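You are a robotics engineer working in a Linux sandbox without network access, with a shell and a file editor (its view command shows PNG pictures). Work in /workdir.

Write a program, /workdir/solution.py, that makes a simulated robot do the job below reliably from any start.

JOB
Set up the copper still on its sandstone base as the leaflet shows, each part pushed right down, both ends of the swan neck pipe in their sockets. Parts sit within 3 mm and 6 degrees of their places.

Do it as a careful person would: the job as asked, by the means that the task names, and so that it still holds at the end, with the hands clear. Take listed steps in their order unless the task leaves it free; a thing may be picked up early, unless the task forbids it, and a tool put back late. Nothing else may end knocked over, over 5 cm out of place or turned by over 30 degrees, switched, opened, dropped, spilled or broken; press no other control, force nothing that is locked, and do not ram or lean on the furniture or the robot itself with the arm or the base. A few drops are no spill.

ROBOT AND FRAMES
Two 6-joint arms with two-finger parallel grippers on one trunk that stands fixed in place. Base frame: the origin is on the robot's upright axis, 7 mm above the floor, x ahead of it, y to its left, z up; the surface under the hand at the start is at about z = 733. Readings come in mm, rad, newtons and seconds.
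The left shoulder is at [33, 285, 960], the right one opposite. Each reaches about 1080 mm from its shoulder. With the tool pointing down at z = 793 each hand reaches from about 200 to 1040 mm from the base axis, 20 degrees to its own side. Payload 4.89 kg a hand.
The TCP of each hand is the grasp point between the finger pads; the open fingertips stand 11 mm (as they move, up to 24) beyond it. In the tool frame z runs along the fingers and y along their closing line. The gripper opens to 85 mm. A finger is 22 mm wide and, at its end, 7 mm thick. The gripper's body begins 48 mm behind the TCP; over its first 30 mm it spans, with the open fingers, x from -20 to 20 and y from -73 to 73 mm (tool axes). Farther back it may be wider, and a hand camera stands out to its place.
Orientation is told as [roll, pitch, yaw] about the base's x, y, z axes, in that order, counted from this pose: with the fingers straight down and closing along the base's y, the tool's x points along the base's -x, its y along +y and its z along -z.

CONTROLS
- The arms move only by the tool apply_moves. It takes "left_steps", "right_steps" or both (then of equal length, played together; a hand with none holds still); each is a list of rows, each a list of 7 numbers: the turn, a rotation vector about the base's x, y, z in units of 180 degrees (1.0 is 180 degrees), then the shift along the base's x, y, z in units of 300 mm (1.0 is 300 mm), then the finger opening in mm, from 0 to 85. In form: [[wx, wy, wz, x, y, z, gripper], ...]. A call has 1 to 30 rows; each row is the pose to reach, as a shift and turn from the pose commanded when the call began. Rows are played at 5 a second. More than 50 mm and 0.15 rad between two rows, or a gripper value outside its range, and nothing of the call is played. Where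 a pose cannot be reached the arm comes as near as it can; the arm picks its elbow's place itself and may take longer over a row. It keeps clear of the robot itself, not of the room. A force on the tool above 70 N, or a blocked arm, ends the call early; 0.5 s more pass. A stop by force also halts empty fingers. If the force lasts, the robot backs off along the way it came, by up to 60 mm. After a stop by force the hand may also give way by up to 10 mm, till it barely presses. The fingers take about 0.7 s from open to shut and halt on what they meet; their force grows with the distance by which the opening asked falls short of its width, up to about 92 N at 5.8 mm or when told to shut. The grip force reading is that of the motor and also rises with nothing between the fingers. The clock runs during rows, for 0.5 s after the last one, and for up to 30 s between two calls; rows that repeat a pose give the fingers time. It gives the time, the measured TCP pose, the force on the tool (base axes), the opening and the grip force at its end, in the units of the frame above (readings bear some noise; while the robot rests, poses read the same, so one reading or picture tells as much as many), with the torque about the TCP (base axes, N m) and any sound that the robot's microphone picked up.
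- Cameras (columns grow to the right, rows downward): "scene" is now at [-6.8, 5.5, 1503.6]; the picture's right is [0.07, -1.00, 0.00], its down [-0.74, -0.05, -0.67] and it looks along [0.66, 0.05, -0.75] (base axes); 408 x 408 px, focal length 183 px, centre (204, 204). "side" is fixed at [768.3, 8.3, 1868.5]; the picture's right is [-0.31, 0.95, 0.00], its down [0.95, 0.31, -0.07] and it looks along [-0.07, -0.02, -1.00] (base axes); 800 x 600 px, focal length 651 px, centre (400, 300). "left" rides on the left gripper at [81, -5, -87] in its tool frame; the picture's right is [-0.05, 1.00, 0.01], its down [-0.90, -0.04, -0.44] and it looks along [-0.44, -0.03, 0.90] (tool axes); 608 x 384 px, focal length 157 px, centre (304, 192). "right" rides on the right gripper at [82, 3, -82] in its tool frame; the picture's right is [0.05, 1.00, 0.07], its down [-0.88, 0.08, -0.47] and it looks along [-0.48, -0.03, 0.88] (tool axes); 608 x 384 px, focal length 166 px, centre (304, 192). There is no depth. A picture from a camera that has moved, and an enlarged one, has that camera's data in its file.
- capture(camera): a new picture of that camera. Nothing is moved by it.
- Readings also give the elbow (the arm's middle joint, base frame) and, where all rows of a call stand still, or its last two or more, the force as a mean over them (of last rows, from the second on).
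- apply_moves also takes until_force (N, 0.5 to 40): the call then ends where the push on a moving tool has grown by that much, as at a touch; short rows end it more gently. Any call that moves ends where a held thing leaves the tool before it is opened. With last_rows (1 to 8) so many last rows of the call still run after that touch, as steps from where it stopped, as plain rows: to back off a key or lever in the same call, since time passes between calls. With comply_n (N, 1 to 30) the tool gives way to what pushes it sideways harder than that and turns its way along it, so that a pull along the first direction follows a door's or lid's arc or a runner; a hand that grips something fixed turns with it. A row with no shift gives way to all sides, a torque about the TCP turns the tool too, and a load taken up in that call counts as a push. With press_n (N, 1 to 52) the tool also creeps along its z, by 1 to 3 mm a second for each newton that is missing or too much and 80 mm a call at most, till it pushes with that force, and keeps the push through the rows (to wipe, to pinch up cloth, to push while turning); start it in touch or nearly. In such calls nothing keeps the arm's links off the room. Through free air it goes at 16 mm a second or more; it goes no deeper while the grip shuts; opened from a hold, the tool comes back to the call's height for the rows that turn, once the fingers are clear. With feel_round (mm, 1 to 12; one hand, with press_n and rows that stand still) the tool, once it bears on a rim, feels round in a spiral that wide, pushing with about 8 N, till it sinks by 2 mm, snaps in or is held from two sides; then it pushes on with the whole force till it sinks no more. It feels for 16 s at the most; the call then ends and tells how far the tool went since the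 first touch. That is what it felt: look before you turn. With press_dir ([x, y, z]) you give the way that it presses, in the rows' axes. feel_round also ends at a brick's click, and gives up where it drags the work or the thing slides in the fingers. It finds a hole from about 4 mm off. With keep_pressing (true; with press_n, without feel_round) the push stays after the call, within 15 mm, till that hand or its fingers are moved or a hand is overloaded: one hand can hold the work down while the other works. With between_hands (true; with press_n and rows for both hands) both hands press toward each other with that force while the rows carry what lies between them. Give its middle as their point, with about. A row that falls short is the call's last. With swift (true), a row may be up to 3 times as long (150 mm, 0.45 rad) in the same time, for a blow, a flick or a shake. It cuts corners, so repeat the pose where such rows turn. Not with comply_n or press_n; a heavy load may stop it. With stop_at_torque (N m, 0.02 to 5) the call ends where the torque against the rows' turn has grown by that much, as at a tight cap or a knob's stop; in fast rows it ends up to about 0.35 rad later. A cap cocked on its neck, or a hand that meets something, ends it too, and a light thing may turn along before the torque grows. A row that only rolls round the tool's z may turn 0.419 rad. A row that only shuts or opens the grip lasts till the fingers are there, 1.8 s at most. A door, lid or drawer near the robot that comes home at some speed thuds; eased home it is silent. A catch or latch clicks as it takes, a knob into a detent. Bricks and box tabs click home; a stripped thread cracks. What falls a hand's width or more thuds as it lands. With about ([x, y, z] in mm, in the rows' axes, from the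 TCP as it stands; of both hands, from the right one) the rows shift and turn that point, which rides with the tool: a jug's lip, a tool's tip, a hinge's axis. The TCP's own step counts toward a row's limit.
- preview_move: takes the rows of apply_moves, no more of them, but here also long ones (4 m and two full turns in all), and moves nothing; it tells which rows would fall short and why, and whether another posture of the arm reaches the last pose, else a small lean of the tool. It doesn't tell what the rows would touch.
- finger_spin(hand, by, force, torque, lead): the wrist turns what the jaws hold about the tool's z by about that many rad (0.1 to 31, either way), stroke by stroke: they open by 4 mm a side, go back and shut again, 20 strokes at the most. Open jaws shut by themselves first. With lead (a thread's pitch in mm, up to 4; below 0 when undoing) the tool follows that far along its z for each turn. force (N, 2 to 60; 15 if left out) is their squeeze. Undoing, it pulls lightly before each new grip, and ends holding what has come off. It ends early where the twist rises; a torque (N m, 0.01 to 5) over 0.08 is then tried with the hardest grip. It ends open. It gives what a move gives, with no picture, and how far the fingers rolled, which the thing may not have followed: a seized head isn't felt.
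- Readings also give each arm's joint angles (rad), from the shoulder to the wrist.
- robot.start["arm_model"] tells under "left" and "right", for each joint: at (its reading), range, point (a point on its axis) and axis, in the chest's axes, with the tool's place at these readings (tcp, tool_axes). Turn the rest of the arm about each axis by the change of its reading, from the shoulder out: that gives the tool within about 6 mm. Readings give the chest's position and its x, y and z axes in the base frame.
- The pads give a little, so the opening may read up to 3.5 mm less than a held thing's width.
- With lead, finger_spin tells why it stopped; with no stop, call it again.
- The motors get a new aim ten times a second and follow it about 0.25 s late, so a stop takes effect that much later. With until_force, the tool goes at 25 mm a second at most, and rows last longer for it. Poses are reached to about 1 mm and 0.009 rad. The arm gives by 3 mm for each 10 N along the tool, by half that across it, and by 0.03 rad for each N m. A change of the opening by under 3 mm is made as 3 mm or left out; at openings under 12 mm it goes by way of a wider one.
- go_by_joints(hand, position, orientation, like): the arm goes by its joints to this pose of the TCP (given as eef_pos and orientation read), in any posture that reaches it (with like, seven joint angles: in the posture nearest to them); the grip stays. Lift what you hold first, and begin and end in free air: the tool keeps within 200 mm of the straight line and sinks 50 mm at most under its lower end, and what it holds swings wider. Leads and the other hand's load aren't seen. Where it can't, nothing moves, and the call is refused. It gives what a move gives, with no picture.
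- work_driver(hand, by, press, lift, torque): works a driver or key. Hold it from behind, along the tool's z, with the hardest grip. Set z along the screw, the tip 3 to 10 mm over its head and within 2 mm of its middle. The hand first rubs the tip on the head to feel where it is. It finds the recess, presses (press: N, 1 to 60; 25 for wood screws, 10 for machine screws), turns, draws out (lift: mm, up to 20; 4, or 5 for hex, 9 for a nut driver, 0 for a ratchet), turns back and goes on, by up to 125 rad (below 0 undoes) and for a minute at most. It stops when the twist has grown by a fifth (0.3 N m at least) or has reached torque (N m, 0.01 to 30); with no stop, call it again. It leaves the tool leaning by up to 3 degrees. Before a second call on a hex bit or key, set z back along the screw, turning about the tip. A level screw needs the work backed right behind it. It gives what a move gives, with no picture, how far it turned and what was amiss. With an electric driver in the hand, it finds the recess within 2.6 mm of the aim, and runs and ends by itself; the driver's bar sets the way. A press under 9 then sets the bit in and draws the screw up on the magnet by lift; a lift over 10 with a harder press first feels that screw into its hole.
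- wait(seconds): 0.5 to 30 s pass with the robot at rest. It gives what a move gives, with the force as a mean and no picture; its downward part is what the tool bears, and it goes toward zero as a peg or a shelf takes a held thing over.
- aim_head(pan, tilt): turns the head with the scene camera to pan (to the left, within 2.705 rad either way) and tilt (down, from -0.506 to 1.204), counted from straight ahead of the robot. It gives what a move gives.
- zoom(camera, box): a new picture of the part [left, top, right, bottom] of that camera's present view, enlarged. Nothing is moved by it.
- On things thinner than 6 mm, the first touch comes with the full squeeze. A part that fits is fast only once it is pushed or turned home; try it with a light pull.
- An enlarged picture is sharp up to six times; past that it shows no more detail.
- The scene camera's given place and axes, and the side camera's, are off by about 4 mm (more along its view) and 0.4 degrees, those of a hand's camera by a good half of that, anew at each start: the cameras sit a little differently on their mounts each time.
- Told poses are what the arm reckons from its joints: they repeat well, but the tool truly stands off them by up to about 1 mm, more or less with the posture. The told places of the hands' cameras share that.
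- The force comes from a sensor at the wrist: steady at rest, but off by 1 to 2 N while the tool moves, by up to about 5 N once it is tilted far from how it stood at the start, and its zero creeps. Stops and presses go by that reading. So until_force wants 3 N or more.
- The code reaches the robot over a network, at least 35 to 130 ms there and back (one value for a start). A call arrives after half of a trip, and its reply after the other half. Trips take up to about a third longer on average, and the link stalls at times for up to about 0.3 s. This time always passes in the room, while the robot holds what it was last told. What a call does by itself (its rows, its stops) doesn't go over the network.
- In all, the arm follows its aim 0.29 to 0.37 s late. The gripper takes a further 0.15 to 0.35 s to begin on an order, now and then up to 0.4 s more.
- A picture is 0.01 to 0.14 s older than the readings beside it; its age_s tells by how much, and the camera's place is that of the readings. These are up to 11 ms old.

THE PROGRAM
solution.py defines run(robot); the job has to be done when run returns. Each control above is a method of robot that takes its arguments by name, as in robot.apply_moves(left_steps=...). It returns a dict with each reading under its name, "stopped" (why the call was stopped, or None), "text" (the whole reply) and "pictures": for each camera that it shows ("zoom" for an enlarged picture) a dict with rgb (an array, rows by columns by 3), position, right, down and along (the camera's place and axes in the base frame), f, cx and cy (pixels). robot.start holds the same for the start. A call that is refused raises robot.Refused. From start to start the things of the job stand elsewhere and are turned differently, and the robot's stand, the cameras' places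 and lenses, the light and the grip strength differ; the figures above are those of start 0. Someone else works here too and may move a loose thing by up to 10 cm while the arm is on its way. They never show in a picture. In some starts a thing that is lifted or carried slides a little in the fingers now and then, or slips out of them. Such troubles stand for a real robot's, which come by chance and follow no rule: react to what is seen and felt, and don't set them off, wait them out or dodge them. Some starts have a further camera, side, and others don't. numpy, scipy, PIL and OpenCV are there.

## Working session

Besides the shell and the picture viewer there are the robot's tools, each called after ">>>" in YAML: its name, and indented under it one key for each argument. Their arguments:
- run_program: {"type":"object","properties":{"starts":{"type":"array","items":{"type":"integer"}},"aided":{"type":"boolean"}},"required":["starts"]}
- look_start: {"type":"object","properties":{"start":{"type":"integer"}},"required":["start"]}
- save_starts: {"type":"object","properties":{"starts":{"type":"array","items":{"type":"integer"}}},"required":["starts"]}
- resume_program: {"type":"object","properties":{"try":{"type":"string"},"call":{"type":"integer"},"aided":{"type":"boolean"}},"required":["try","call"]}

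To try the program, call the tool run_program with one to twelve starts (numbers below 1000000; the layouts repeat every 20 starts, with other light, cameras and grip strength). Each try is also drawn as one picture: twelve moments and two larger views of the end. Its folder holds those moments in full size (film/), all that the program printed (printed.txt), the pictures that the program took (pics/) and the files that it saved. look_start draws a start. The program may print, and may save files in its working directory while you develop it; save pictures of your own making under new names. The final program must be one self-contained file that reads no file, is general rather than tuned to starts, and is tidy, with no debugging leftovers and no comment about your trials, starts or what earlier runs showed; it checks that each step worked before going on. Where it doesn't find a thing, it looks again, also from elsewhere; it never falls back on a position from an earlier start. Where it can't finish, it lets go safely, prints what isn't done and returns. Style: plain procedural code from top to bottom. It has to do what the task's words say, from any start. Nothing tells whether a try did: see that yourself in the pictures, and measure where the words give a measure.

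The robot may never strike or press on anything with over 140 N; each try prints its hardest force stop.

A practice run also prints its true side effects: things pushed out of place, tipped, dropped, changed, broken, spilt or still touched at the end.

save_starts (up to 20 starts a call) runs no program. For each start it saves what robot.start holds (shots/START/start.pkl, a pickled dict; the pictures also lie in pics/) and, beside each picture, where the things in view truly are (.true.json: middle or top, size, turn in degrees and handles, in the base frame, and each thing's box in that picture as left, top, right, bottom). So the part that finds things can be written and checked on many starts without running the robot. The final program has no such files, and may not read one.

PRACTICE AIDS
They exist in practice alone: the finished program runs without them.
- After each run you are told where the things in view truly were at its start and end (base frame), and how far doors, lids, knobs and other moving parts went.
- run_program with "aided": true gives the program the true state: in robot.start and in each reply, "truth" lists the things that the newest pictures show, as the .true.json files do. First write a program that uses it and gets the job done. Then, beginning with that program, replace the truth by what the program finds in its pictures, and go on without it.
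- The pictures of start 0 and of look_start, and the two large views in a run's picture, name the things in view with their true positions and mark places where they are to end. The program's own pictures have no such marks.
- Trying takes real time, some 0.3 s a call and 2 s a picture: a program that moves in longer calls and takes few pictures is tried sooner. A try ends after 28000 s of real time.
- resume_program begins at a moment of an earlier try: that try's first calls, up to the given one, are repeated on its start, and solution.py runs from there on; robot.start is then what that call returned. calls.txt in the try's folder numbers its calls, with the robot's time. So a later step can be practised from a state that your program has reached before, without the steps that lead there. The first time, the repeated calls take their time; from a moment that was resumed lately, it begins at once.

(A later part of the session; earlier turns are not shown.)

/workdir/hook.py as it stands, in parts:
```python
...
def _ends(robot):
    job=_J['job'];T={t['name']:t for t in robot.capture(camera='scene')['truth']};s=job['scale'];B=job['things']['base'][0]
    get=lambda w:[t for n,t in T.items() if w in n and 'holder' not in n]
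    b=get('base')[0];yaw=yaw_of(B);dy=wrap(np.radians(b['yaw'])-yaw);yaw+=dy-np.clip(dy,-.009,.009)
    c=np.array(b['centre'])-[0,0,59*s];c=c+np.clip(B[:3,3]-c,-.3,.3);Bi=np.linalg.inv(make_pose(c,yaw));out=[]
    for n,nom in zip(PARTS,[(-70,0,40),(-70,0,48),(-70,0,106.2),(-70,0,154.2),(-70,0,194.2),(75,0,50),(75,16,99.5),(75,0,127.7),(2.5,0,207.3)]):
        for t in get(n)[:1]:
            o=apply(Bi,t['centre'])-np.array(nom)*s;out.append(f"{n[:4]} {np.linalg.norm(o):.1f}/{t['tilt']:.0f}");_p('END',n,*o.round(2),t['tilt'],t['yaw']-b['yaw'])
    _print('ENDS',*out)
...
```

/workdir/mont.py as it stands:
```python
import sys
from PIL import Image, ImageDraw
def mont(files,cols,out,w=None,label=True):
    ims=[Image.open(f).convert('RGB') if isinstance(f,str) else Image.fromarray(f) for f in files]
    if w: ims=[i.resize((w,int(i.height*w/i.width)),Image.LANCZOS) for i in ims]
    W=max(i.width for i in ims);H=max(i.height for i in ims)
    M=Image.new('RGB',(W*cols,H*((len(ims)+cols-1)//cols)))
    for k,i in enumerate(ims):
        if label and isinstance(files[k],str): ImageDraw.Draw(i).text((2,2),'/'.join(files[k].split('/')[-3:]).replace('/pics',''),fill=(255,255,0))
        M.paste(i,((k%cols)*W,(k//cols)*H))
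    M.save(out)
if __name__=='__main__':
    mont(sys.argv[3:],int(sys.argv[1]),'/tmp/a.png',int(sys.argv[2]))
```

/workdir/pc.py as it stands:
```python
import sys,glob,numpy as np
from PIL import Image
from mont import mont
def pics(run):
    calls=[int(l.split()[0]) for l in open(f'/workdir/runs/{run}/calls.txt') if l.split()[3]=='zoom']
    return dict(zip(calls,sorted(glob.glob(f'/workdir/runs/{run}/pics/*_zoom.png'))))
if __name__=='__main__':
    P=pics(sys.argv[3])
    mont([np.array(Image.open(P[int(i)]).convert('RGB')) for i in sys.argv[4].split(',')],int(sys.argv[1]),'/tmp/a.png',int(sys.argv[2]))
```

```bash
cd /workdir; sed -i 's/\btrial\b/supposed/g' src/h_look.py; ./build.sh final; rm -rf src_v9; cp -r src src_v9; python3 -c "import ast;ast.parse(open('solution.py').read())"; awk 'length>120' solution.py | wc -l; grep -c "hook\|truth" solution.py; tail -14 solution.py; md5sum solution.py; cat ends.py; tail -2 ends.txt
```

```text
0
0
    job["head"] = make_view(robot.capture(camera="scene")["pictures"]["scene"])
    return job


def run(robot):
    job = begin(robot)
    for stages in ((learn_scene, assemble), (clear_hands,)):
        try:
            for stage in stages:
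                stage(job)
        except (RuntimeError, robot.Refused) as trouble:
            print(f"Stopped: {trouble}.")
    missing = [name for name in PARTS if name not in job["seated"]]
    print("Not done: " + ", ".join(missing) if missing else "The still is set up.")
c7ac8470b854a9fdb32354d5b69a5519  solution.py
from lg import *
N=list(PARTS);NOM=np.array([(-70,0,40),(-70,0,48),(-70,0,107),(-70,0,155),(-70,0,195),(75,0,50),(75,16,100),(75,0,128.5),(2.5,0,207)])
A=[]
for l in open('ends.txt'):
    run,rest=l.split(' ',1)
    if len(sys.argv)>1 and not any(a in run for a in sys.argv[1:]):continue
    R=[[float(x) for x in p.split()] for p in rest.split('|')]
    try:
        e=load(run)[-1];s=e['scale'];yaw=yaw_of(e['things']['base'][0])
    except Exception:
        s=(R[5][2]-R[1][2])/155;yaw=np.radians(R[0][3])
    B=make_pose(np.array(R[0][:3])-[0,0,59*s],yaw)
    o=apply(np.linalg.inv(B),[r[:3] for r in R[1:]])-NOM*s;A.append(o)
    print(run,f'{s:.2f}',' '.join(f'{n[:4]} {np.linalg.norm(v):.1f}' for n,v in zip(N,o)),'| pipe',o[-1].round(1),'yaws',R[7][3]-R[0][3],R[9][3]-R[0][3])
print(dict(zip(N,np.mean(A,0).round(1).tolist())))
045_start218 613 32 803 -101|626 100 784|627 100 792|627 101 849|626 100 897|626 100 937|598 -42 794|614 -44 843 -101|597 -42 870|610 29 950 -102
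045_start219 668 -19 806 -175|740 -12 786|740 -13 794|739 -13 854|740 -13 904|740 -13 945|591 -26 796|592 -42 847 -175|590 -26 877|665 -19 959 -176
```

>>> run_program:
  starts: [220,221,222,223,224,225,226,227,228,229]

```text
start 220: the program ran to its end; ended at 380 s after 228 calls; force stops 0; side effects: none; picture: runs/055_start220/film.png
truly, at the start (base frame, mm): sandstone still base middle [615.0, 51.0, 791.0], turned 13.0 degrees; brass spirit burner middle [683.0, 312.0, 753.0], turned -31.0 degrees; iron stove drum middle [677.0, -326.0, 761.0], turned 131.0 degrees; copper still pot middle [496.0, 308.0, 769.0], turned -66.0 degrees; brass herb column middle [837.0, 294.0, 753.0], turned 11.0 degrees; copper onion dome middle [752.0, -299.0, 762.0], turned -13.0 degrees; blue scent flask middle [845.0, 122.0, 763.0], turned 152.0 degrees; iron ring bracket middle [670.0, -196.0, 745.0], turned 115.0 degrees; copper cooler drum middle [841.0, -130.0, 776.0], turned -4.0 degrees; copper swan neck pipe middle [851.0, -318.0, 794.0], turned -82.0 degrees; pipe holder middle [851.0, -318.0, 771.0], turned -82.0 degrees
truly, at the end (base frame, mm): sandstone still base middle [615.0, 51.0, 791.0], turned 13.0 degrees; brass spirit burner middle [548.0, 35.0, 772.0], turned -58.0 degrees; iron stove drum middle [548.0, 35.0, 780.0], turned 166.0 degrees; copper still pot middle [548.0, 35.0, 837.0], turned -85.0 degrees; brass herb column middle [548.0, 36.0, 885.0], turned -12.0 degrees; copper onion dome middle [548.0, 36.0, 924.0], turned 14.0 degrees; blue scent flask middle [686.0, 68.0, 782.0], turned -47.0 degrees; iron ring bracket middle [683.0, 83.0, 831.0], turned 13.0 degrees; copper cooler drum middle [686.0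, 67.0, 858.0], turned 18.0 degrees; copper swan neck pipe middle [617.0, 50.0, 937.0], turned 12.0 degrees
The still is set up.

start 221: the program ran to its end; ended at 401 s after 235 calls; force stops 0; side effects: none; picture: runs/055_start221/film.png
truly, at the start (base frame, mm): sandstone still base middle [635.0, -2.0, 800.0], turned -76.0 degrees; brass spirit burner middle [554.0, -371.0, 763.0], turned -168.0 degrees; iron stove drum middle [561.0, 223.0, 771.0], turned -82.0 degrees; copper still pot middle [570.0, 414.0, 779.0], turned -95.0 degrees; brass herb column middle [780.0, 122.0, 763.0], turned -11.0 degrees; copper onion dome middle [843.0, -28.0, 772.0], turned 35.0 degrees; blue scent flask middle [479.0, 232.0, 773.0], turned -130.0 degrees; iron ring bracket middle [560.0, -249.0, 756.0], turned 87.0 degrees; copper cooler drum middle [510.0, -98.0, 785.0], turned -2.0 degrees; copper swan neck pipe middle [670.0, -301.0, 803.0], turned -103.0 degrees; pipe holder middle [670.0, -302.0, 781.0], turned -103.0 degrees; leaflet middle [978.0, 262.0, 870.0], turned -91.0 degrees
truly, at the end (base frame, mm): sandstone still base middle [636.0, -1.0, 800.0], turned -76.0 degrees; brass spirit burner middle [620.0, 64.0, 782.0], turned -134.0 degrees; iron stove drum middle [620.0, 63.0, 790.0], turned -126.0 degrees; copper still pot middle [620.0, 63.0, 844.0], turned -131.0 degrees; brass herb column middle [620.0, 64.0, 890.0], turned -18.0 degrees; copper onion dome middle [621.0, 64.0, 927.0], turned 44.0 degrees; blue scent flask middle [653.0, -69.0, 792.0], turned 160.0 degrees; iron ring bracket middle [668.0, -66.0, 838.0], turned -76.0 degrees; copper cooler drum middle [653.0, -70.0, 864.0], turned 13.0 degrees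; copper swan neck pipe middle [636.0, -3.0, 940.0], turned -77.0 degrees
Trouble: the burner is not between the fingers.
The still is set up.

start 222: the program ran to its end; ended at 391 s after 228 calls; force stops 0; side effects: none; picture: runs/055_start222/film.png
truly, at the start (base frame, mm): sandstone still base middle [663.0, 31.0, 796.0], turned 166.0 degrees; brass spirit burner middle [454.0, -10.0, 754.0], turned -142.0 degrees; iron stove drum middle [793.0, 314.0, 762.0], turned 143.0 degrees; copper still pot middle [613.0, 486.0, 772.0], turned -59.0 degrees; brass herb column middle [411.0, 181.0, 754.0], turned -88.0 degrees; copper onion dome middle [674.0, -202.0, 763.0], turned -155.0 degrees; blue scent flask middle [525.0, 262.0, 764.0], turned 34.0 degrees; iron ring bracket middle [586.0, -363.0, 745.0], turned 35.0 degrees; copper cooler drum middle [459.0, -205.0, 779.0], turned 68.0 degrees; copper swan neck pipe middle [813.0, -240.0, 799.0], turned -98.0 degrees; pipe holder middle [813.0, -240.0, 774.0], turned -98.0 degrees
truly, at the end (base frame, mm): sandstone still base middle [663.0, 31.0, 796.0], turned 166.0 degrees; brass spirit burner middle [735.0, 13.0, 775.0], turned -140.0 degrees; iron stove drum middle [735.0, 13.0, 784.0], turned 113.0 degrees; copper still pot middle [735.0, 13.0, 846.0], turned -102.0 degrees; brass herb column middle [735.0, 12.0, 897.0], turned -103.0 degrees; copper onion dome middle [735.0, 12.0, 940.0], turned -98.0 degrees; blue scent flask middle [586.0, 50.0, 786.0], turned -25.0 degrees; iron ring bracket middle [581.0, 34.0, 839.0], turned 166.0 degrees; copper cooler drum middle [585.0, 51.0, 869.0], turned 85.0 degrees; copper swan neck pipe middle [660.0, 33.0, 954.0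], turned 165.0 degrees
The still is set up.

start 223: the program ran to its end; ended at 386 s after 226 calls; force stops 0; side effects: none; picture: runs/055_start223/film.png
truly, at the start (base frame, mm): sandstone still base middle [698.0, -29.0, 810.0], turned -95.0 degrees; brass spirit burner middle [826.0, -47.0, 769.0], turned 164.0 degrees; iron stove drum middle [686.0, -300.0, 777.0], turned -14.0 degrees; copper still pot middle [611.0, 262.0, 787.0], turned -85.0 degrees; brass herb column middle [596.0, 172.0, 769.0], turned -76.0 degrees; copper onion dome middle [856.0, 99.0, 778.0], turned -86.0 degrees; blue scent flask middle [463.0, -12.0, 779.0], turned -148.0 degrees; iron ring bracket middle [510.0, -150.0, 760.0], turned -7.0 degrees; copper cooler drum middle [503.0, -287.0, 794.0], turned -137.0 degrees; copper swan neck pipe middle [807.0, -337.0, 813.0], turned -111.0 degrees; pipe holder middle [807.0, -338.0, 788.0], turned -111.0 degrees
truly, at the end (base frame, mm): sandstone still base middle [698.0, -29.0, 810.0], turned -95.0 degrees; brass spirit burner middle [705.0, 45.0, 790.0], turned 179.0 degrees; iron stove drum middle [705.0, 44.0, 798.0], turned 15.0 degrees; copper still pot middle [704.0, 44.0, 860.0], turned -110.0 degrees; brass herb column middle [704.0, 44.0, 911.0], turned -81.0 degrees; copper onion dome middle [705.0, 44.0, 953.0], turned -94.0 degrees; blue scent flask middle [692.0, -108.0, 801.0], turned 134.0 degrees; iron ring bracket middle [708.0, -110.0, 853.0], turned -95.0 degrees; copper cooler drum middle [691.0, -108.0, 883.0], turned -132.0 degrees; copper swan neck pipe middle [697.0, -31.0, 968.0], turned -95.0 degrees
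The still is set up.

start 224: the program ran to its end; ended at 419 s after 234 calls; force stops 0; side effects: none; picture: runs/055_start224/film.png
truly, at the start (base frame, mm): sandstone still base middle [674.0, 2.0, 793.0], turned -5.0 degrees; brass spirit burner middle [858.0, 279.0, 756.0], turned -122.0 degrees; iron stove drum middle [631.0, 324.0, 764.0], turned 5.0 degrees; copper still pot middle [535.0, 289.0, 772.0], turned 57.0 degrees; brass herb column middle [760.0, 249.0, 756.0], turned -160.0 degrees; copper onion dome middle [716.0, -174.0, 765.0], turned -1.0 degrees; blue scent flask middle [524.0, -291.0, 766.0], turned 146.0 degrees; iron ring bracket middle [962.0, -128.0, 749.0], turned 50.0 degrees; copper cooler drum middle [639.0, -241.0, 779.0], turned 119.0 degrees; copper swan neck pipe middle [786.0, -217.0, 796.0], turned -99.0 degrees; pipe holder middle [786.0, -217.0, 774.0], turned -99.0 degrees
truly, at the end (base frame, mm): sandstone still base middle [674.0, 2.0, 793.0], turned -5.0 degrees; brass spirit burner middle [608.0, 8.0, 775.0], turned -143.0 degrees; iron stove drum middle [609.0, 7.0, 783.0], turned -19.0 degrees; copper still pot middle [609.0, 8.0, 837.0], turned 25.0 degrees; brass herb column middle [609.0, 9.0, 882.0], turned -175.0 degrees; copper onion dome middle [609.0, 8.0, 920.0], turned 11.0 degrees; blue scent flask middle [744.0, -4.0, 785.0], turned -149.0 degrees; iron ring bracket middle [745.0, 11.0, 831.0], turned -5.0 degrees; copper cooler drum middle [747.0, -194.0, 769.0], turned 94.0 degrees; copper swan neck pipe middle [786.0, -217.0, 796.0], turned -99.0 degrees
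Trouble: the dome is not between the fingers.
Trouble: stopped in row 6 (right hand): the held thing left the tool; the commanded pose is now the measured one.
Trouble: the cooler is not where it was.
Trouble: no hand can take the cooler where it is to go.
Trouble: no hand can take the cooler where it is to go.
Trouble: no hand can take the cooler where it is to go.
Trouble: no hand can take the cooler where it is to go.
Trouble: no hand can take the cooler where it is to go.
Trouble: no hand can take the cooler where it is to go.
Trouble: no hand can take the cooler where it is to go.
Trouble: no hand can take the cooler where it is to go.
Trouble: no hand can take the cooler where it is to go.
Trouble: no hand can take the cooler where it is to go.
Stopped: the cooler won't go in.
Not done: cooler, pipe

start 225: the program ran to its end; ended at 375 s after 222 calls; force stops 0; side effects: none; picture: runs/055_start225/film.png
truly, at the start (base frame, mm): sandstone still base middle [718.0, -103.0, 800.0], turned -82.0 degrees; brass spirit burner middle [782.0, 230.0, 762.0], turned 146.0 degrees; iron stove drum middle [881.0, -190.0, 770.0], turned -174.0 degrees; copper still pot middle [688.0, -455.0, 779.0], turned -26.0 degrees; brass herb column middle [807.0, 70.0, 762.0], turned -114.0 degrees; copper onion dome middle [499.0, 288.0, 771.0], turned -95.0 degrees; blue scent flask middle [576.0, -203.0, 772.0], turned 113.0 degrees; iron ring bracket middle [644.0, -368.0, 755.0], turned 174.0 degrees; copper cooler drum middle [576.0, 69.0, 785.0], turned -27.0 degrees; copper swan neck pipe middle [833.0, -383.0, 803.0], turned -50.0 degrees
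truly, at the end (base frame, mm): sandstone still base middle [718.0, -103.0, 800.0], turned -82.0 degrees; brass spirit burner middle [708.0, -37.0, 782.0], turned 114.0 degrees; iron stove drum middle [709.0, -37.0, 789.0], turned -172.0 degrees; copper still pot middle [708.0, -38.0, 845.0], turned 8.0 degrees; brass herb column middle [709.0, -37.0, 891.0], turned -121.0 degrees; copper onion dome middle [708.0, -37.0, 929.0], turned -128.0 degrees; blue scent flask middle [728.0, -174.0, 791.0], turned 75.0 degrees; iron ring bracket middle [744.0, -172.0, 838.0], turned -82.0 degrees; copper cooler drum middle [728.0, -175.0, 865.0], turned -52.0 degrees; copper swan neck pipe middle [717.0, -106.0, 942.0], turned -82.0 degrees
The still is set up.

start 226: the program ran to its end; ended at 391 s after 227 calls; force stops 0; side effects: none; picture: runs/055_start226/film.png
truly, at the start (base frame, mm): sandstone still base middle [784.0, -88.0, 812.0], turned -83.0 degrees; brass spirit burner middle [559.0, -84.0, 771.0], turned -1.0 degrees; iron stove drum middle [655.0, -238.0, 779.0], turned 30.0 degrees; copper still pot middle [610.0, -339.0, 789.0], turned 22.0 degrees; brass herb column middle [716.0, 177.0, 771.0], turned -103.0 degrees; copper onion dome middle [1015.0, -305.0, 780.0], turned -17.0 degrees; blue scent flask middle [622.0, 114.0, 781.0], turned -111.0 degrees; iron ring bracket middle [930.0, -139.0, 762.0], turned -41.0 degrees; copper cooler drum middle [917.0, 91.0, 796.0], turned -2.0 degrees; copper swan neck pipe middle [908.0, -358.0, 816.0], turned -70.0 degrees; leaflet middle [1085.0, 167.0, 873.0], turned -85.0 degrees
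truly, at the end (base frame, mm): sandstone still base middle [784.0, -88.0, 812.0], turned -83.0 degrees; brass spirit burner middle [774.0, -14.0, 792.0], turned 20.0 degrees; iron stove drum middle [775.0, -14.0, 801.0], turned 82.0 degrees; copper still pot middle [775.0, -14.0, 863.0], turned 67.0 degrees; brass herb column middle [774.0, -13.0, 914.0], turned 162.0 degrees; copper onion dome middle [775.0, -14.0, 957.0], turned 23.0 degrees; blue scent flask middle [794.0, -168.0, 803.0], turned -9.0 degrees; iron ring bracket middle [811.0, -165.0, 856.0], turned -83.0 degrees; copper cooler drum middle [793.0, -168.0, 886.0], turned -21.0 degrees; copper swan neck pipe middle [783.0, -91.0, 971.0], turned -84.0 degrees
The still is set up.

start 227: the program ran to its end; ended at 484 s after 280 calls; force stops 0; side effects: none; picture: runs/055_start227/film.png
truly, at the start (base frame, mm): sandstone still base middle [727.0, 101.0, 800.0], turned -92.0 degrees; brass spirit burner middle [612.0, 61.0, 759.0], turned 101.0 degrees; iron stove drum middle [675.0, 434.0, 768.0], turned 97.0 degrees; copper still pot middle [602.0, 315.0, 777.0], turned -163.0 degrees; brass herb column middle [778.0, -151.0, 759.0], turned 139.0 degrees; copper onion dome middle [893.0, 230.0, 769.0], turned 26.0 degrees; blue scent flask middle [534.0, -345.0, 770.0], turned 149.0 degrees; iron ring bracket middle [651.0, -192.0, 751.0], turned -138.0 degrees; copper cooler drum middle [772.0, 292.0, 784.0], turned 76.0 degrees; copper swan neck pipe middle [957.0, -152.0, 803.0], turned -117.0 degrees; pipe holder middle [957.0, -152.0, 779.0], turned -117.0 degrees
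truly, at the end (base frame, mm): sandstone still base middle [727.0, 101.0, 800.0], turned -92.0 degrees; brass spirit burner middle [730.0, 175.0, 780.0], turned 114.0 degrees; iron stove drum middle [730.0, 174.0, 789.0], turned 80.0 degrees; copper still pot middle [730.0, 175.0, 849.0], turned -168.0 degrees; brass herb column middle [729.0, 175.0, 899.0], turned 158.0 degrees; copper onion dome middle [730.0, 175.0, 941.0], turned 23.0 degrees; blue scent flask middle [725.0, 23.0, 791.0], turned 107.0 degrees; iron ring bracket middle [741.0, 22.0, 842.0], turned -92.0 degrees; copper cooler drum middle [724.0, 23.0, 871.0], turned -148.0 degrees; copper swan neck pipe middle [726.0, 99.0, 955.0], turned -93.0 degrees
Trouble: stopped in row 7 (left hand): the held thing left the tool; the commanded pose is now the measured one.
Trouble: the right hand fell short.
The still is set up.

start 228: the program ran to its end; ended at 372 s after 232 calls; force stops 0; side effects: none; picture: runs/055_start228/film.png
truly, at the start (base frame, mm): sandstone still base middle [605.0, -94.0, 792.0], turned 174.0 degrees; brass spirit burner middle [513.0, -445.0, 751.0], turned -179.0 degrees; iron stove drum middle [861.0, -179.0, 759.0], turned -37.0 degrees; copper still pot middle [549.0, 95.0, 769.0], turned 43.0 degrees; brass herb column middle [685.0, 98.0, 751.0], turned -114.0 degrees; copper onion dome middle [566.0, 220.0, 760.0], turned -179.0 degrees; blue scent flask middle [890.0, 233.0, 762.0], turned -138.0 degrees; iron ring bracket middle [514.0, -290.0, 743.0], turned -150.0 degrees; copper cooler drum middle [698.0, -265.0, 776.0], turned -112.0 degrees; copper swan neck pipe middle [851.0, -377.0, 795.0], turned -137.0 degrees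; pipe holder middle [851.0, -377.0, 771.0], turned -137.0 degrees; bag of rose petals middle [976.0, -608.0, 750.0], turned -93.0 degrees; bag of rose petals middle [1090.0, -326.0, 750.0], turned -121.0 degrees
truly, at the end (base frame, mm): sandstone still base middle [605.0, -94.0, 792.0], turned 174.0 degrees; brass spirit burner middle [677.0, -102.0, 772.0], turned -124.0 degrees; iron stove drum middle [677.0, -101.0, 780.0], turned -29.0 degrees; copper still pot middle [677.0, -102.0, 841.0], turned 18.0 degrees; brass herb column middle [677.0, -102.0, 891.0], turned -134.0 degrees; copper onion dome middle [677.0, -103.0, 933.0], turned 152.0 degrees; blue scent flask middle [528.0, -86.0, 782.0], turned 168.0 degrees; iron ring bracket middle [525.0, -103.0, 834.0], turned 174.0 degrees; copper cooler drum middle [527.0, -85.0, 863.0], turned -100.0 degrees; copper swan neck pipe middle [602.0, -93.0, 947.0], turned 172.0 degrees
Trouble: the burner is not between the fingers.
The still is set up.

start 229: the program ran to its end; ended at 350 s after 223 calls; force stops 0; side effects: none; picture: runs/055_start229/film.png
truly, at the start (base frame, mm): sandstone still base middle [588.0, 244.0, 803.0], turned -121.0 degrees; brass spirit burner middle [828.0, 434.0, 764.0], turned 139.0 degrees; iron stove drum middle [611.0, -207.0, 772.0], turned 166.0 degrees; copper still pot middle [642.0, -41.0, 781.0], turned -152.0 degrees; brass herb column middle [813.0, 135.0, 764.0], turned 58.0 degrees; copper onion dome middle [730.0, 520.0, 773.0], turned 166.0 degrees; blue scent flask middle [866.0, -282.0, 774.0], turned -77.0 degrees; iron ring bracket middle [506.0, -8.0, 756.0], turned -77.0 degrees; copper cooler drum middle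 [814.0, 250.0, 788.0], turned -74.0 degrees; copper swan neck pipe middle [895.0, -113.0, 806.0], turned -88.0 degrees; leaflet middle [1008.0, 280.0, 887.0], turned -97.0 degrees; pipe holder middle [895.0, -113.0, 783.0], turned -88.0 degrees
truly, at the end (base frame, mm): sandstone still base middle [589.0, 244.0, 803.0], turned -121.0 degrees; brass spirit burner middle [625.0, 303.0, 784.0], turned 122.0 degrees; iron stove drum middle [625.0, 303.0, 792.0], turned -155.0 degrees; copper still pot middle [625.0, 302.0, 850.0], turned -124.0 degrees; brass herb column middle [625.0, 303.0, 897.0], turned 70.0 degrees; copper onion dome middle [625.0, 302.0, 937.0], turned 155.0 degrees; blue scent flask middle [550.0, 179.0, 794.0], turned -147.0 degrees; iron ring bracket middle [564.0, 172.0, 843.0], turned -121.0 degrees; copper cooler drum middle [550.0, 180.0, 871.0], turned -83.0 degrees; copper swan neck pipe middle [586.0, 242.0, 950.0], turned -123.0 degrees
The still is set up.
```

```bash
cd /workdir; cat >> ends.txt <<'E'
055_start220 615 51 791 13|548 35 772|548 35 780|548 35 837|548 36 885|548 36 924|686 68 782|683 83 831 13|686 67 858|617 50 937 12
055_start221 636 -1 800 -76|620 64 782|620 63 790|620 63 844|620 64 890|621 64 927|653 -69 792|668 -66 838 -76|653 -70 864|636 -3 940 -77
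055_start222 663 31 796 166|735 13 775|735 13 784|735 13 846|735 12 897|735 12 940|586 50 786|581 34 839 166|585 51 869|660 33 954 165
055_start223 698 -29 810 -95|705 45 790|705 44 798|704 44 860|704 44 911|705 44 953|692 -108 801|708 -110 853 -95|691 -108 883|697 -31 968 -95
055_start225 718 -103 800 -82|708 -37 782|709 -37 789|708 -38 845|709 -37 891|708 -37 929|728 -174 791|744 -172 838 -82|728 -175 865|717 -106 942 -82
055_start226 784 -88 812 -83|774 -14 792|775 -14 801|775 -14 863|774 -13 914|775 -14 957|794 -168 803|811 -165 856 -83|793 -168 886|783 -91 971 -84
055_start227 727 101 800 -92|730 175 780|730 174 789|730 175 849|729 175 899|730 175 941|725 23 791|741 22 842 -92|724 23 871|726 99 955 -93
055_start228 605 -94 792 174|677 -102 772|677 -101 780|677 -102 841|677 -102 891|677 -103 933|528 -86 782|525 -103 834 174|527 -85 863|602 -93 947 172
055_start229 589 244 803 -121|625 303 784|625 303 792|625 302 850|625 303 897|625 302 937|550 179 794|564 172 843 -121|550 180 871|586 242 950 -123
E
python3 ends.py 055_ | cut -c1-170; tail -32 runs/055_start224/calls.txt | tr '\n' ';'; ls runs/055_start224/pics | tail -20 | tr '\n' ' '
```

```text
055_start220 0.98 burn 0.7 stov 0.6 pot 1.2 colu 0.5 dome 0.6 flas 0.8 brac 0.3 cool 1.4 pipe 1.8 | pipe [-0.7 -1.4  0.9] yaws 0.0 -1.0
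055_start221 0.94 burn 1.5 stov 0.6 pot 1.0 colu 1.5 dome 1.7 flas 0.4 brac 0.8 cool 1.4 pipe 1.7 | pipe [-0.4 -0.5  1.5] yaws 0.0 -1.0
055_start222 1.06 burn 0.8 stov 0.4 pot 1.1 colu 1.6 dome 1.3 flas 0.7 brac 0.8 cool 1.3 pipe 1.5 | pipe [ 0.7 -1.2  0.5] yaws 0.0 -1.0
055_start223 1.05 burn 0.9 stov 0.8 pot 0.7 colu 0.5 dome 0.7 flas 1.1 brac 1.0 cool 0.5 pipe 2.6 | pipe [-0.5 -0.8  2.4] yaws 0.0 0.0
055_start225 0.95 burn 0.8 stov 0.7 pot 1.2 colu 0.4 dome 0.8 flas 0.7 brac 1.5 cool 1.8 pipe 2.2 | pipe [ 0.5 -1.4  1.6] yaws 0.0 0.0
055_start226 1.06 burn 0.9 stov 0.7 pot 0.1 colu 1.4 dome 0.2 flas 1.0 brac 0.5 cool 1.1 pipe 2.0 | pipe [ 0.2 -1.4  1.5] yaws 0.0 -1.0
055_start227 1.04 burn 1.4 stov 0.7 pot 1.7 colu 1.6 dome 1.4 flas 0.8 brac 0.8 cool 1.2 pipe 1.7 | pipe [-0.6 -0.9  1.3] yaws 0.0 -1.0
055_start228 1.04 burn 0.6 stov 0.9 pot 1.0 colu 0.9 dome 1.5 flas 0.8 brac 1.2 cool 1.6 pipe 1.5 | pipe [ 0.5 -0.7  1.3] yaws 0.0 -2.0
055_start229 0.99 burn 0.5 stov 0.5 pot 1.3 colu 0.9 dome 1.3 flas 1.8 brac 0.7 cool 1.2 pipe 2.0 | pipe [ 0.8 -1.5  0.9] yaws 0.0 -2.0
{'burner': [-0.4, -0.0, -0.2], 'stove': [-0.0, 0.1, -0.1], 'pot': [0.0, 0.0, -0.7], 'column': [-0.4, 0.1, -0.4], 'dome': [-0.2, 0.6, -0.2], 'flask': [0.2, 0.3, -0.0], 'br
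203 314.8 s zoom;204 314.8 s zoom;205 333.9 s apply_moves;206 333.9 s zoom;207 345.0 s apply_moves;208 345.0 s zoom;209 345.1 s zoom;210 345.1 s zoom;211 345.2 s zoom;212 345.3 s zoom;213 345.3 s zoom;214 364.5 s apply_moves;215 364.5 s zoom;216 368.2 s apply_moves;217 368.3 s zoom;218 371.4 s apply_moves;219 371.4 s zoom;220 376.2 s apply_moves;221 376.2 s zoom;222 383.1 s apply_moves;223 387.4 s apply_moves;224 387.5 s zoom;225 391.3 s apply_moves;226 391.3 s zoom;227 395.8 s apply_moves;228 395.9 s zoom;229 400.8 s apply_moves;230 400.8 s zoom;231 407.7 s apply_moves;232 412.2 s apply_moves;233 412.3 s zoom;234 419.3 s apply_moves;247_zoom.json 247_zoom.png 250_zoom.json 250_zoom.png 252_zoom.json 252_zoom.png 254_zoom.json 254_zoom.png 256_zoom.json 256_zoom.png 260_zoom.json 260_zoom.png 262_zoom.json 262_zoom.png 264_zoom.json 264_zoom.png 266_zoom.json 266_zoom.png 270_zoom.json 270_zoom.png 
```

View /workdir/runs/055_start224/film.png

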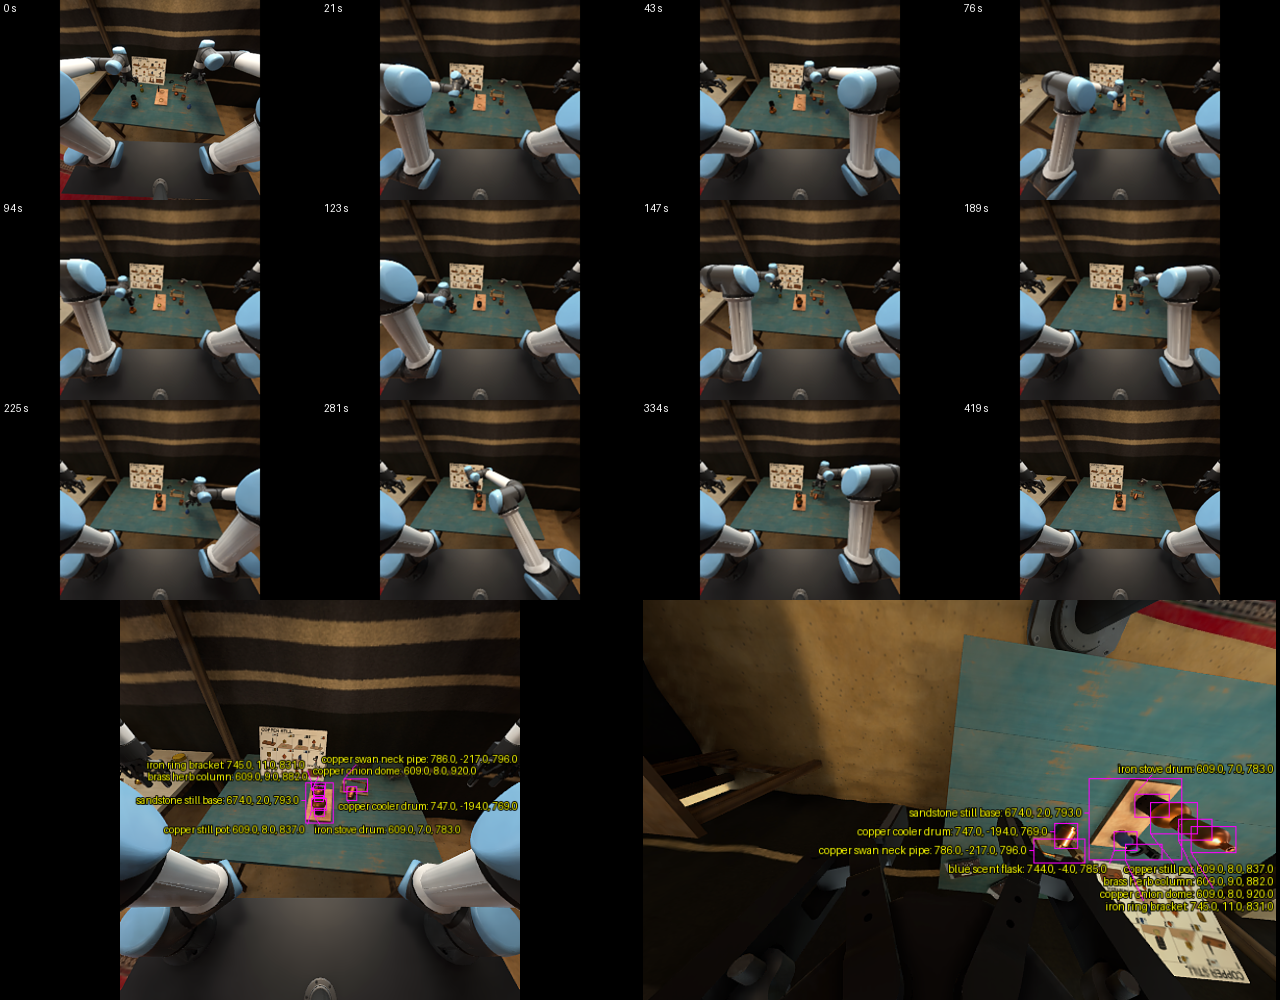

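```bash
cd /workdir; cat src/f_room.py
```

```text
# ---------------------------------------------------------------- reach and room

def finger_reach(opening):
    """How far the fingertips stand beyond the TCP."""
    return 24.5 - 13.5 * (max(opening, 0) / 85) ** 2.4


def shoulder_of(hand):
    return np.array([60.0, 420.0 * hand["side"], 960.0])


def posture(hand, tool):
    """At a tool pose: how far the arm is stretched, its wrist's roll, and balls (x, y, z, radius) along its links."""
    shoulder, flange = shoulder_of(hand), apply(tool, [0, 0, -242])
    x, y, _ = flange - shoulder
    heading = np.arctan2(y, x) + hand["side"] * np.arcsin(134 / max(np.hypot(x, y), 134))
    left = np.array([-np.sin(heading), np.cos(heading), 0.0])
    outward, link = hand["side"] * left, unit(np.cross(tool[:3, 2], left))
    wrist = flange - 100 * link + 127 * outward
    stretch, way = np.linalg.norm(wrist - shoulder), unit(wrist - shoulder)
    along = min((425 ** 2 - 392 ** 2 + stretch ** 2) / (2 * stretch), 425)
    elbow = shoulder + along * way + np.sqrt(425 ** 2 - along ** 2) * np.cross(way, left)
    links = [(shoulder - 138 * outward, elbow - 138 * outward, 62, 7), (elbow, wrist, 50, 9),
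             (wrist + 30 * outward, wrist - 127 * outward, 45, 5), (flange - 130 * link, flange, 43, 5)]
    balls = np.concatenate([np.linspace([*a, radius], [*b, radius], count) for a, b, radius, count in links])
    return stretch, np.arctan2(-link @ tool[:3, 1], -link @ tool[:3, 0]), balls


def strain(hand, tool):
    """Zero where the arm is at ease at a tool pose, growing toward its limits, and infinite past them."""
    stretch, roll, _ = posture(hand, tool)
    if not 190 < stretch < 808 or abs(roll) > 2.93:
        return np.inf
    return (max(stretch - 750, 280 - stretch, 0) / 45) ** 2 + (max(abs(roll) - 2.3, 0) / 0.6) ** 2


def robot_balls(hand, tool, opening):
    """Balls that fill the fingers, the gripper, its camera and the arm."""
    tip, pad, knuckle = finger_reach(opening), opening / 2, 19 + 0.42 * opening
    finger = np.array([(x, pad + 4, tip - z, 4.5) for x in (-7, 0, 7) for z in (4.5, 13, 22)]
                      + [(0, pad + 7, tip - 33, 11), (0, pad + 12, tip - 47, 16), (0, knuckle, -58, 20),
                         (0, knuckle, -80, 21), (0, 14, -70, 22)])
    body = [(0, 0, -110, 45), (0, 0, -150, 45), (0, 0, -195, 45), (86, 0, -98, 33), (58, 0, -120, 28)]
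    balls = np.r_[finger, finger * [1, -1, 1, 1], body]
    return np.r_[np.c_[apply(tool, balls[:, :3]), balls[:, 3]], posture(hand, tool)[2]]


def spots_of(job, name):
    pose, scale = job["things"][name]
    return apply(pose, SHAPES[name]["spots"] * scale)


def obstacles(job, without):
    return cKDTree(np.concatenate([np.zeros((1, 3))] + [spots_of(job, n) for n in job["things"] if n != without]))


def gaps(job, room, balls):
    """The room between each ball and the nearest obstacle or the table."""
    nearest = room.query(balls[:, :3], distance_upper_bound=140)[0]
    return np.minimum(nearest, balls[:, 2] - job["table"]) - balls[:, 3]


def crowding(job, room, hand, tool, opening):
    """Near zero where the arm can come straight down to a tool pose with room to spare, infinite where it can't."""
    balls = robot_balls(hand, tool, opening)
    free = np.min([gaps(job, room, balls + [0, 0, height, 0]) for height in (0, 25, 60)], axis=0)
    if (free < 0.15 * balls[:, 3] - job["leeway"]).any():
        return np.inf
    return (np.exp(-free / (3 + 0.3 * balls[:, 3])) * np.minimum(balls[:, 3] / 5, 4)).sum()


def clear_height(job, room, hand, tool):
    """The lowest height of the TCP, from that of the tool pose up, at which the arm and its load are well clear."""
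    balls = robot_balls(hand, tool, max(hand["width"], hand["opening"]))
    if hand["holds"]:
        load = apply(tool @ hand["load"], SHAPES[hand["holds"]]["spots"][::10] * job["scale"])
        balls = np.r_[balls, np.c_[load, np.full(len(load), 3)]]
    for lift in range(300, -1, -15):
        if gaps(job, room, balls + [0, 0, lift, 0]).min() < 26:
            return tool[2, 3] + lift + 15
    return tool[2, 3]


def line(start, goal, step=45, spin=0.0, timing=1.0):
    """Poses that lead straight from start to goal. Of the turn, spin is made about the upright; timing delays it."""
    rest = turn_between(start, make_pose([0, 0, 0], -spin) @ goal)
    fine = np.linspace(0, 1, 400)
    gone, turned = (fine, fine ** timing) if timing >= 1 else (fine ** (1 / timing), fine)
    rows = np.cumsum(np.maximum(np.diff(gone, prepend=0) * (distance(start, goal) + 1e-6) / step,
                                np.diff(turned, prepend=0) * (abs(spin) + np.linalg.norm(rest)) / 0.14))
    poses = []
    for mark in np.linspace(0, rows[-1], int(np.ceil(rows[-1])) + 1)[1:]:
        share = np.interp(mark, rows, turned)
        pose = make_pose(start[:3, 3] + np.interp(mark, rows, gone) * (goal - start)[:3, 3], share * spin)
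        pose[:3, :3] = pose[:3, :3] @ turn(share * rest) @ start[:3, :3]
        poses.append(pose)
    return poses


def route(job, hand, goal):
    """Poses that lead over all obstacles to goal, or as low over it as is clear, turning as the wrist allows."""
    start = hand["aim"]
    spin = wrap(yaw_of(goal) - yaw_of(start))
    spin += 2 * np.pi * round((posture(hand, goal)[1] - posture(hand, start)[1] - spin) / (2 * np.pi))
    upright = tool_pose((start + goal)[:3, 3] / 2, yaw_of(start) + spin / 2)
    ways = [line(start, goal, 45, spin, timing) for timing in (1, 4, 0.25)]
    ways.append(line(start, upright, 45, spin / 2) + line(upright, goal, 45, spin / 2))
    way = [start] + min(ways, key=lambda poses: max(790, *(posture(hand, pose)[0] for pose in poses)))
    room = obstacles(job, hand["holds"])
    heights = np.array([clear_height(job, room, hand, pose) for pose in way])
    end = at_height(goal, heights[-1])
    heights = np.max([heights, np.r_[heights[1:], 0], np.r_[0, heights[:-1]]], axis=0)
    heights = np.minimum(np.maximum.accumulate(heights), np.maximum.accumulate(heights[::-1])[::-1])
    corners = [start] + [at_height(pose, height) for pose, height in zip(way, heights)] + [end]
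    return [pose for a, b in zip(corners, corners[1:]) if not np.allclose(a, b) for pose in line(a, b, 49)] or [end]
```

```bash
cd /workdir; python3 - <<'E'
s=open('ends.py').read()
s=s.replace("(-70,0,107),(-70,0,155),(-70,0,195),(75,0,50),(75,16,100),(75,0,128.5),(2.5,0,207)","(-70,0,106.2),(-70,0,154.2),(-70,0,194.2),(75,0,50),(75,16,99.5),(75,0,127.7),(2.5,0,207.3)")
s=s.replace("s=(R[5][2]-R[1][2])/155;","s=np.polyfit(np.r_[59,NOM[:8,2]],[r[2] for r in R[:9]],1)[0];")
open('ends.py','w').write(s)
E
python3 ends.py 055_ | cut -c1-170 | head -9; python3 pc.py 2 800 055_start224 221 224 226 233
```

```text
055_start220 0.99 burn 0.6 stov 0.5 pot 0.7 colu 0.6 dome 0.6 flas 1.1 brac 0.5 cool 1.4 pipe 1.6 | pipe [-0.7 -1.4 -0.1] yaws 0.0 -1.0
055_start221 0.94 burn 1.3 stov 0.4 pot 0.4 colu 1.4 dome 1.5 flas 0.5 brac 0.5 cool 0.8 pipe 1.0 | pipe [-0.4 -0.5  0.8] yaws 0.0 -1.0
055_start222 1.07 burn 0.9 stov 0.6 pot 0.6 colu 1.2 dome 1.1 flas 0.9 brac 0.4 cool 0.8 pipe 1.4 | pipe [ 0.7 -1.2 -0.3] yaws 0.0 -1.0
055_start223 1.06 burn 0.6 stov 1.0 pot 0.9 colu 1.0 dome 1.0 flas 1.1 brac 0.5 cool 0.3 pipe 1.4 | pipe [-0.6 -0.8  1. ] yaws 0.0 0.0
055_start225 0.96 burn 0.7 stov 0.6 pot 1.4 colu 0.4 dome 0.7 flas 0.4 brac 1.1 cool 1.2 pipe 1.5 | pipe [ 0.4 -1.4  0.3] yaws 0.0 0.0
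055_start226 1.07 burn 1.0 stov 0.8 pot 0.6 colu 1.2 dome 0.6 flas 0.8 brac 0.9 cool 1.1 pipe 1.5 | pipe [ 0.2 -1.4  0.5] yaws 0.0 -1.0
055_start227 1.04 burn 1.4 stov 0.7 pot 1.3 colu 1.4 dome 1.4 flas 0.8 brac 0.5 cool 0.5 pipe 1.3 | pipe [-0.6 -0.9  0.8] yaws 0.0 -1.0
055_start228 1.04 burn 0.8 stov 1.1 pot 0.8 colu 0.9 dome 1.5 flas 1.1 brac 0.7 cool 1.1 pipe 0.8 | pipe [ 0.5 -0.7  0.2] yaws 0.0 -2.0
055_start229 0.99 burn 0.6 stov 0.5 pot 1.5 colu 0.6 dome 1.5 flas 1.5 brac 0.4 cool 0.8 pipe 1.7 | pipe [ 0.8 -1.5  0. ] yaws 0.0 -2.0
```

View /tmp/a.png

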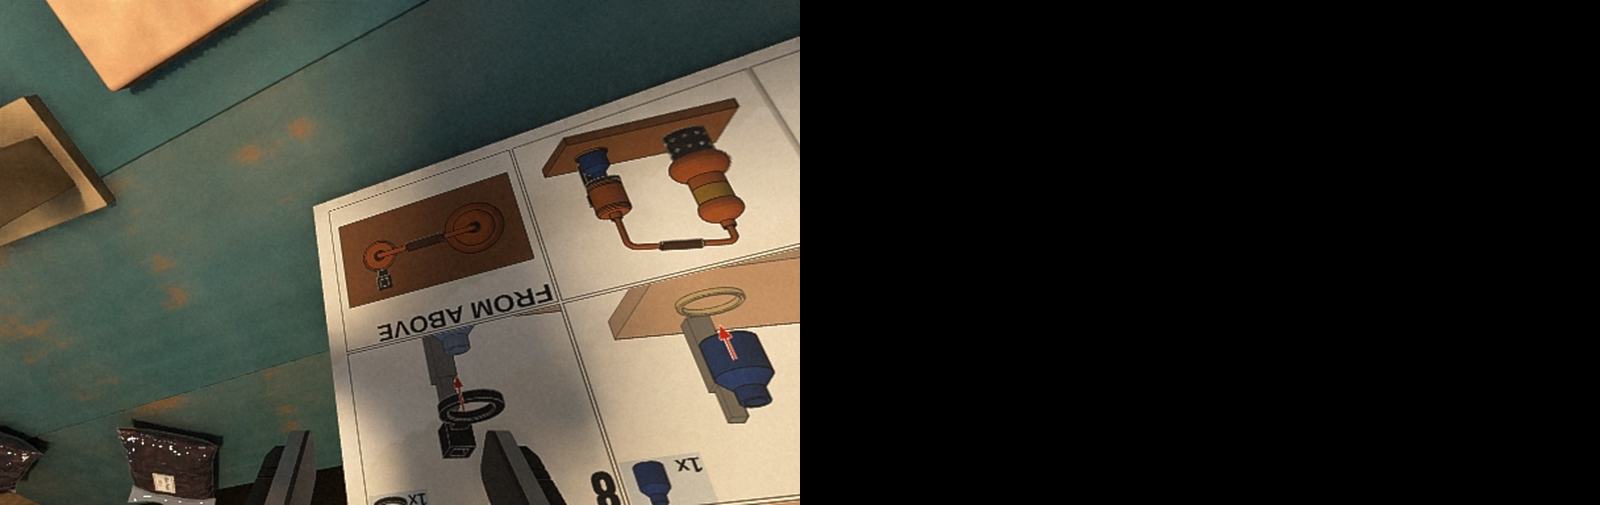

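```bash
cd /workdir; cat pc.py; python3 pc.py 3 620 055_start224 206,224,226,228,230,233
```

```text
import sys,glob,numpy as np
from PIL import Image
from mont import mont
def pics(run):
    calls=[int(l.split()[0]) for l in open(f'/workdir/runs/{run}/calls.txt') if l.split()[3]=='zoom']
    return dict(zip(calls,sorted(glob.glob(f'/workdir/runs/{run}/pics/*_zoom.png'))))
if __name__=='__main__':
    P=pics(sys.argv[3])
    mont([np.array(Image.open(P[int(i)]).convert('RGB')) for i in sys.argv[4].split(',')],int(sys.argv[1]),'/tmp/a.png',int(sys.argv[2]))
```

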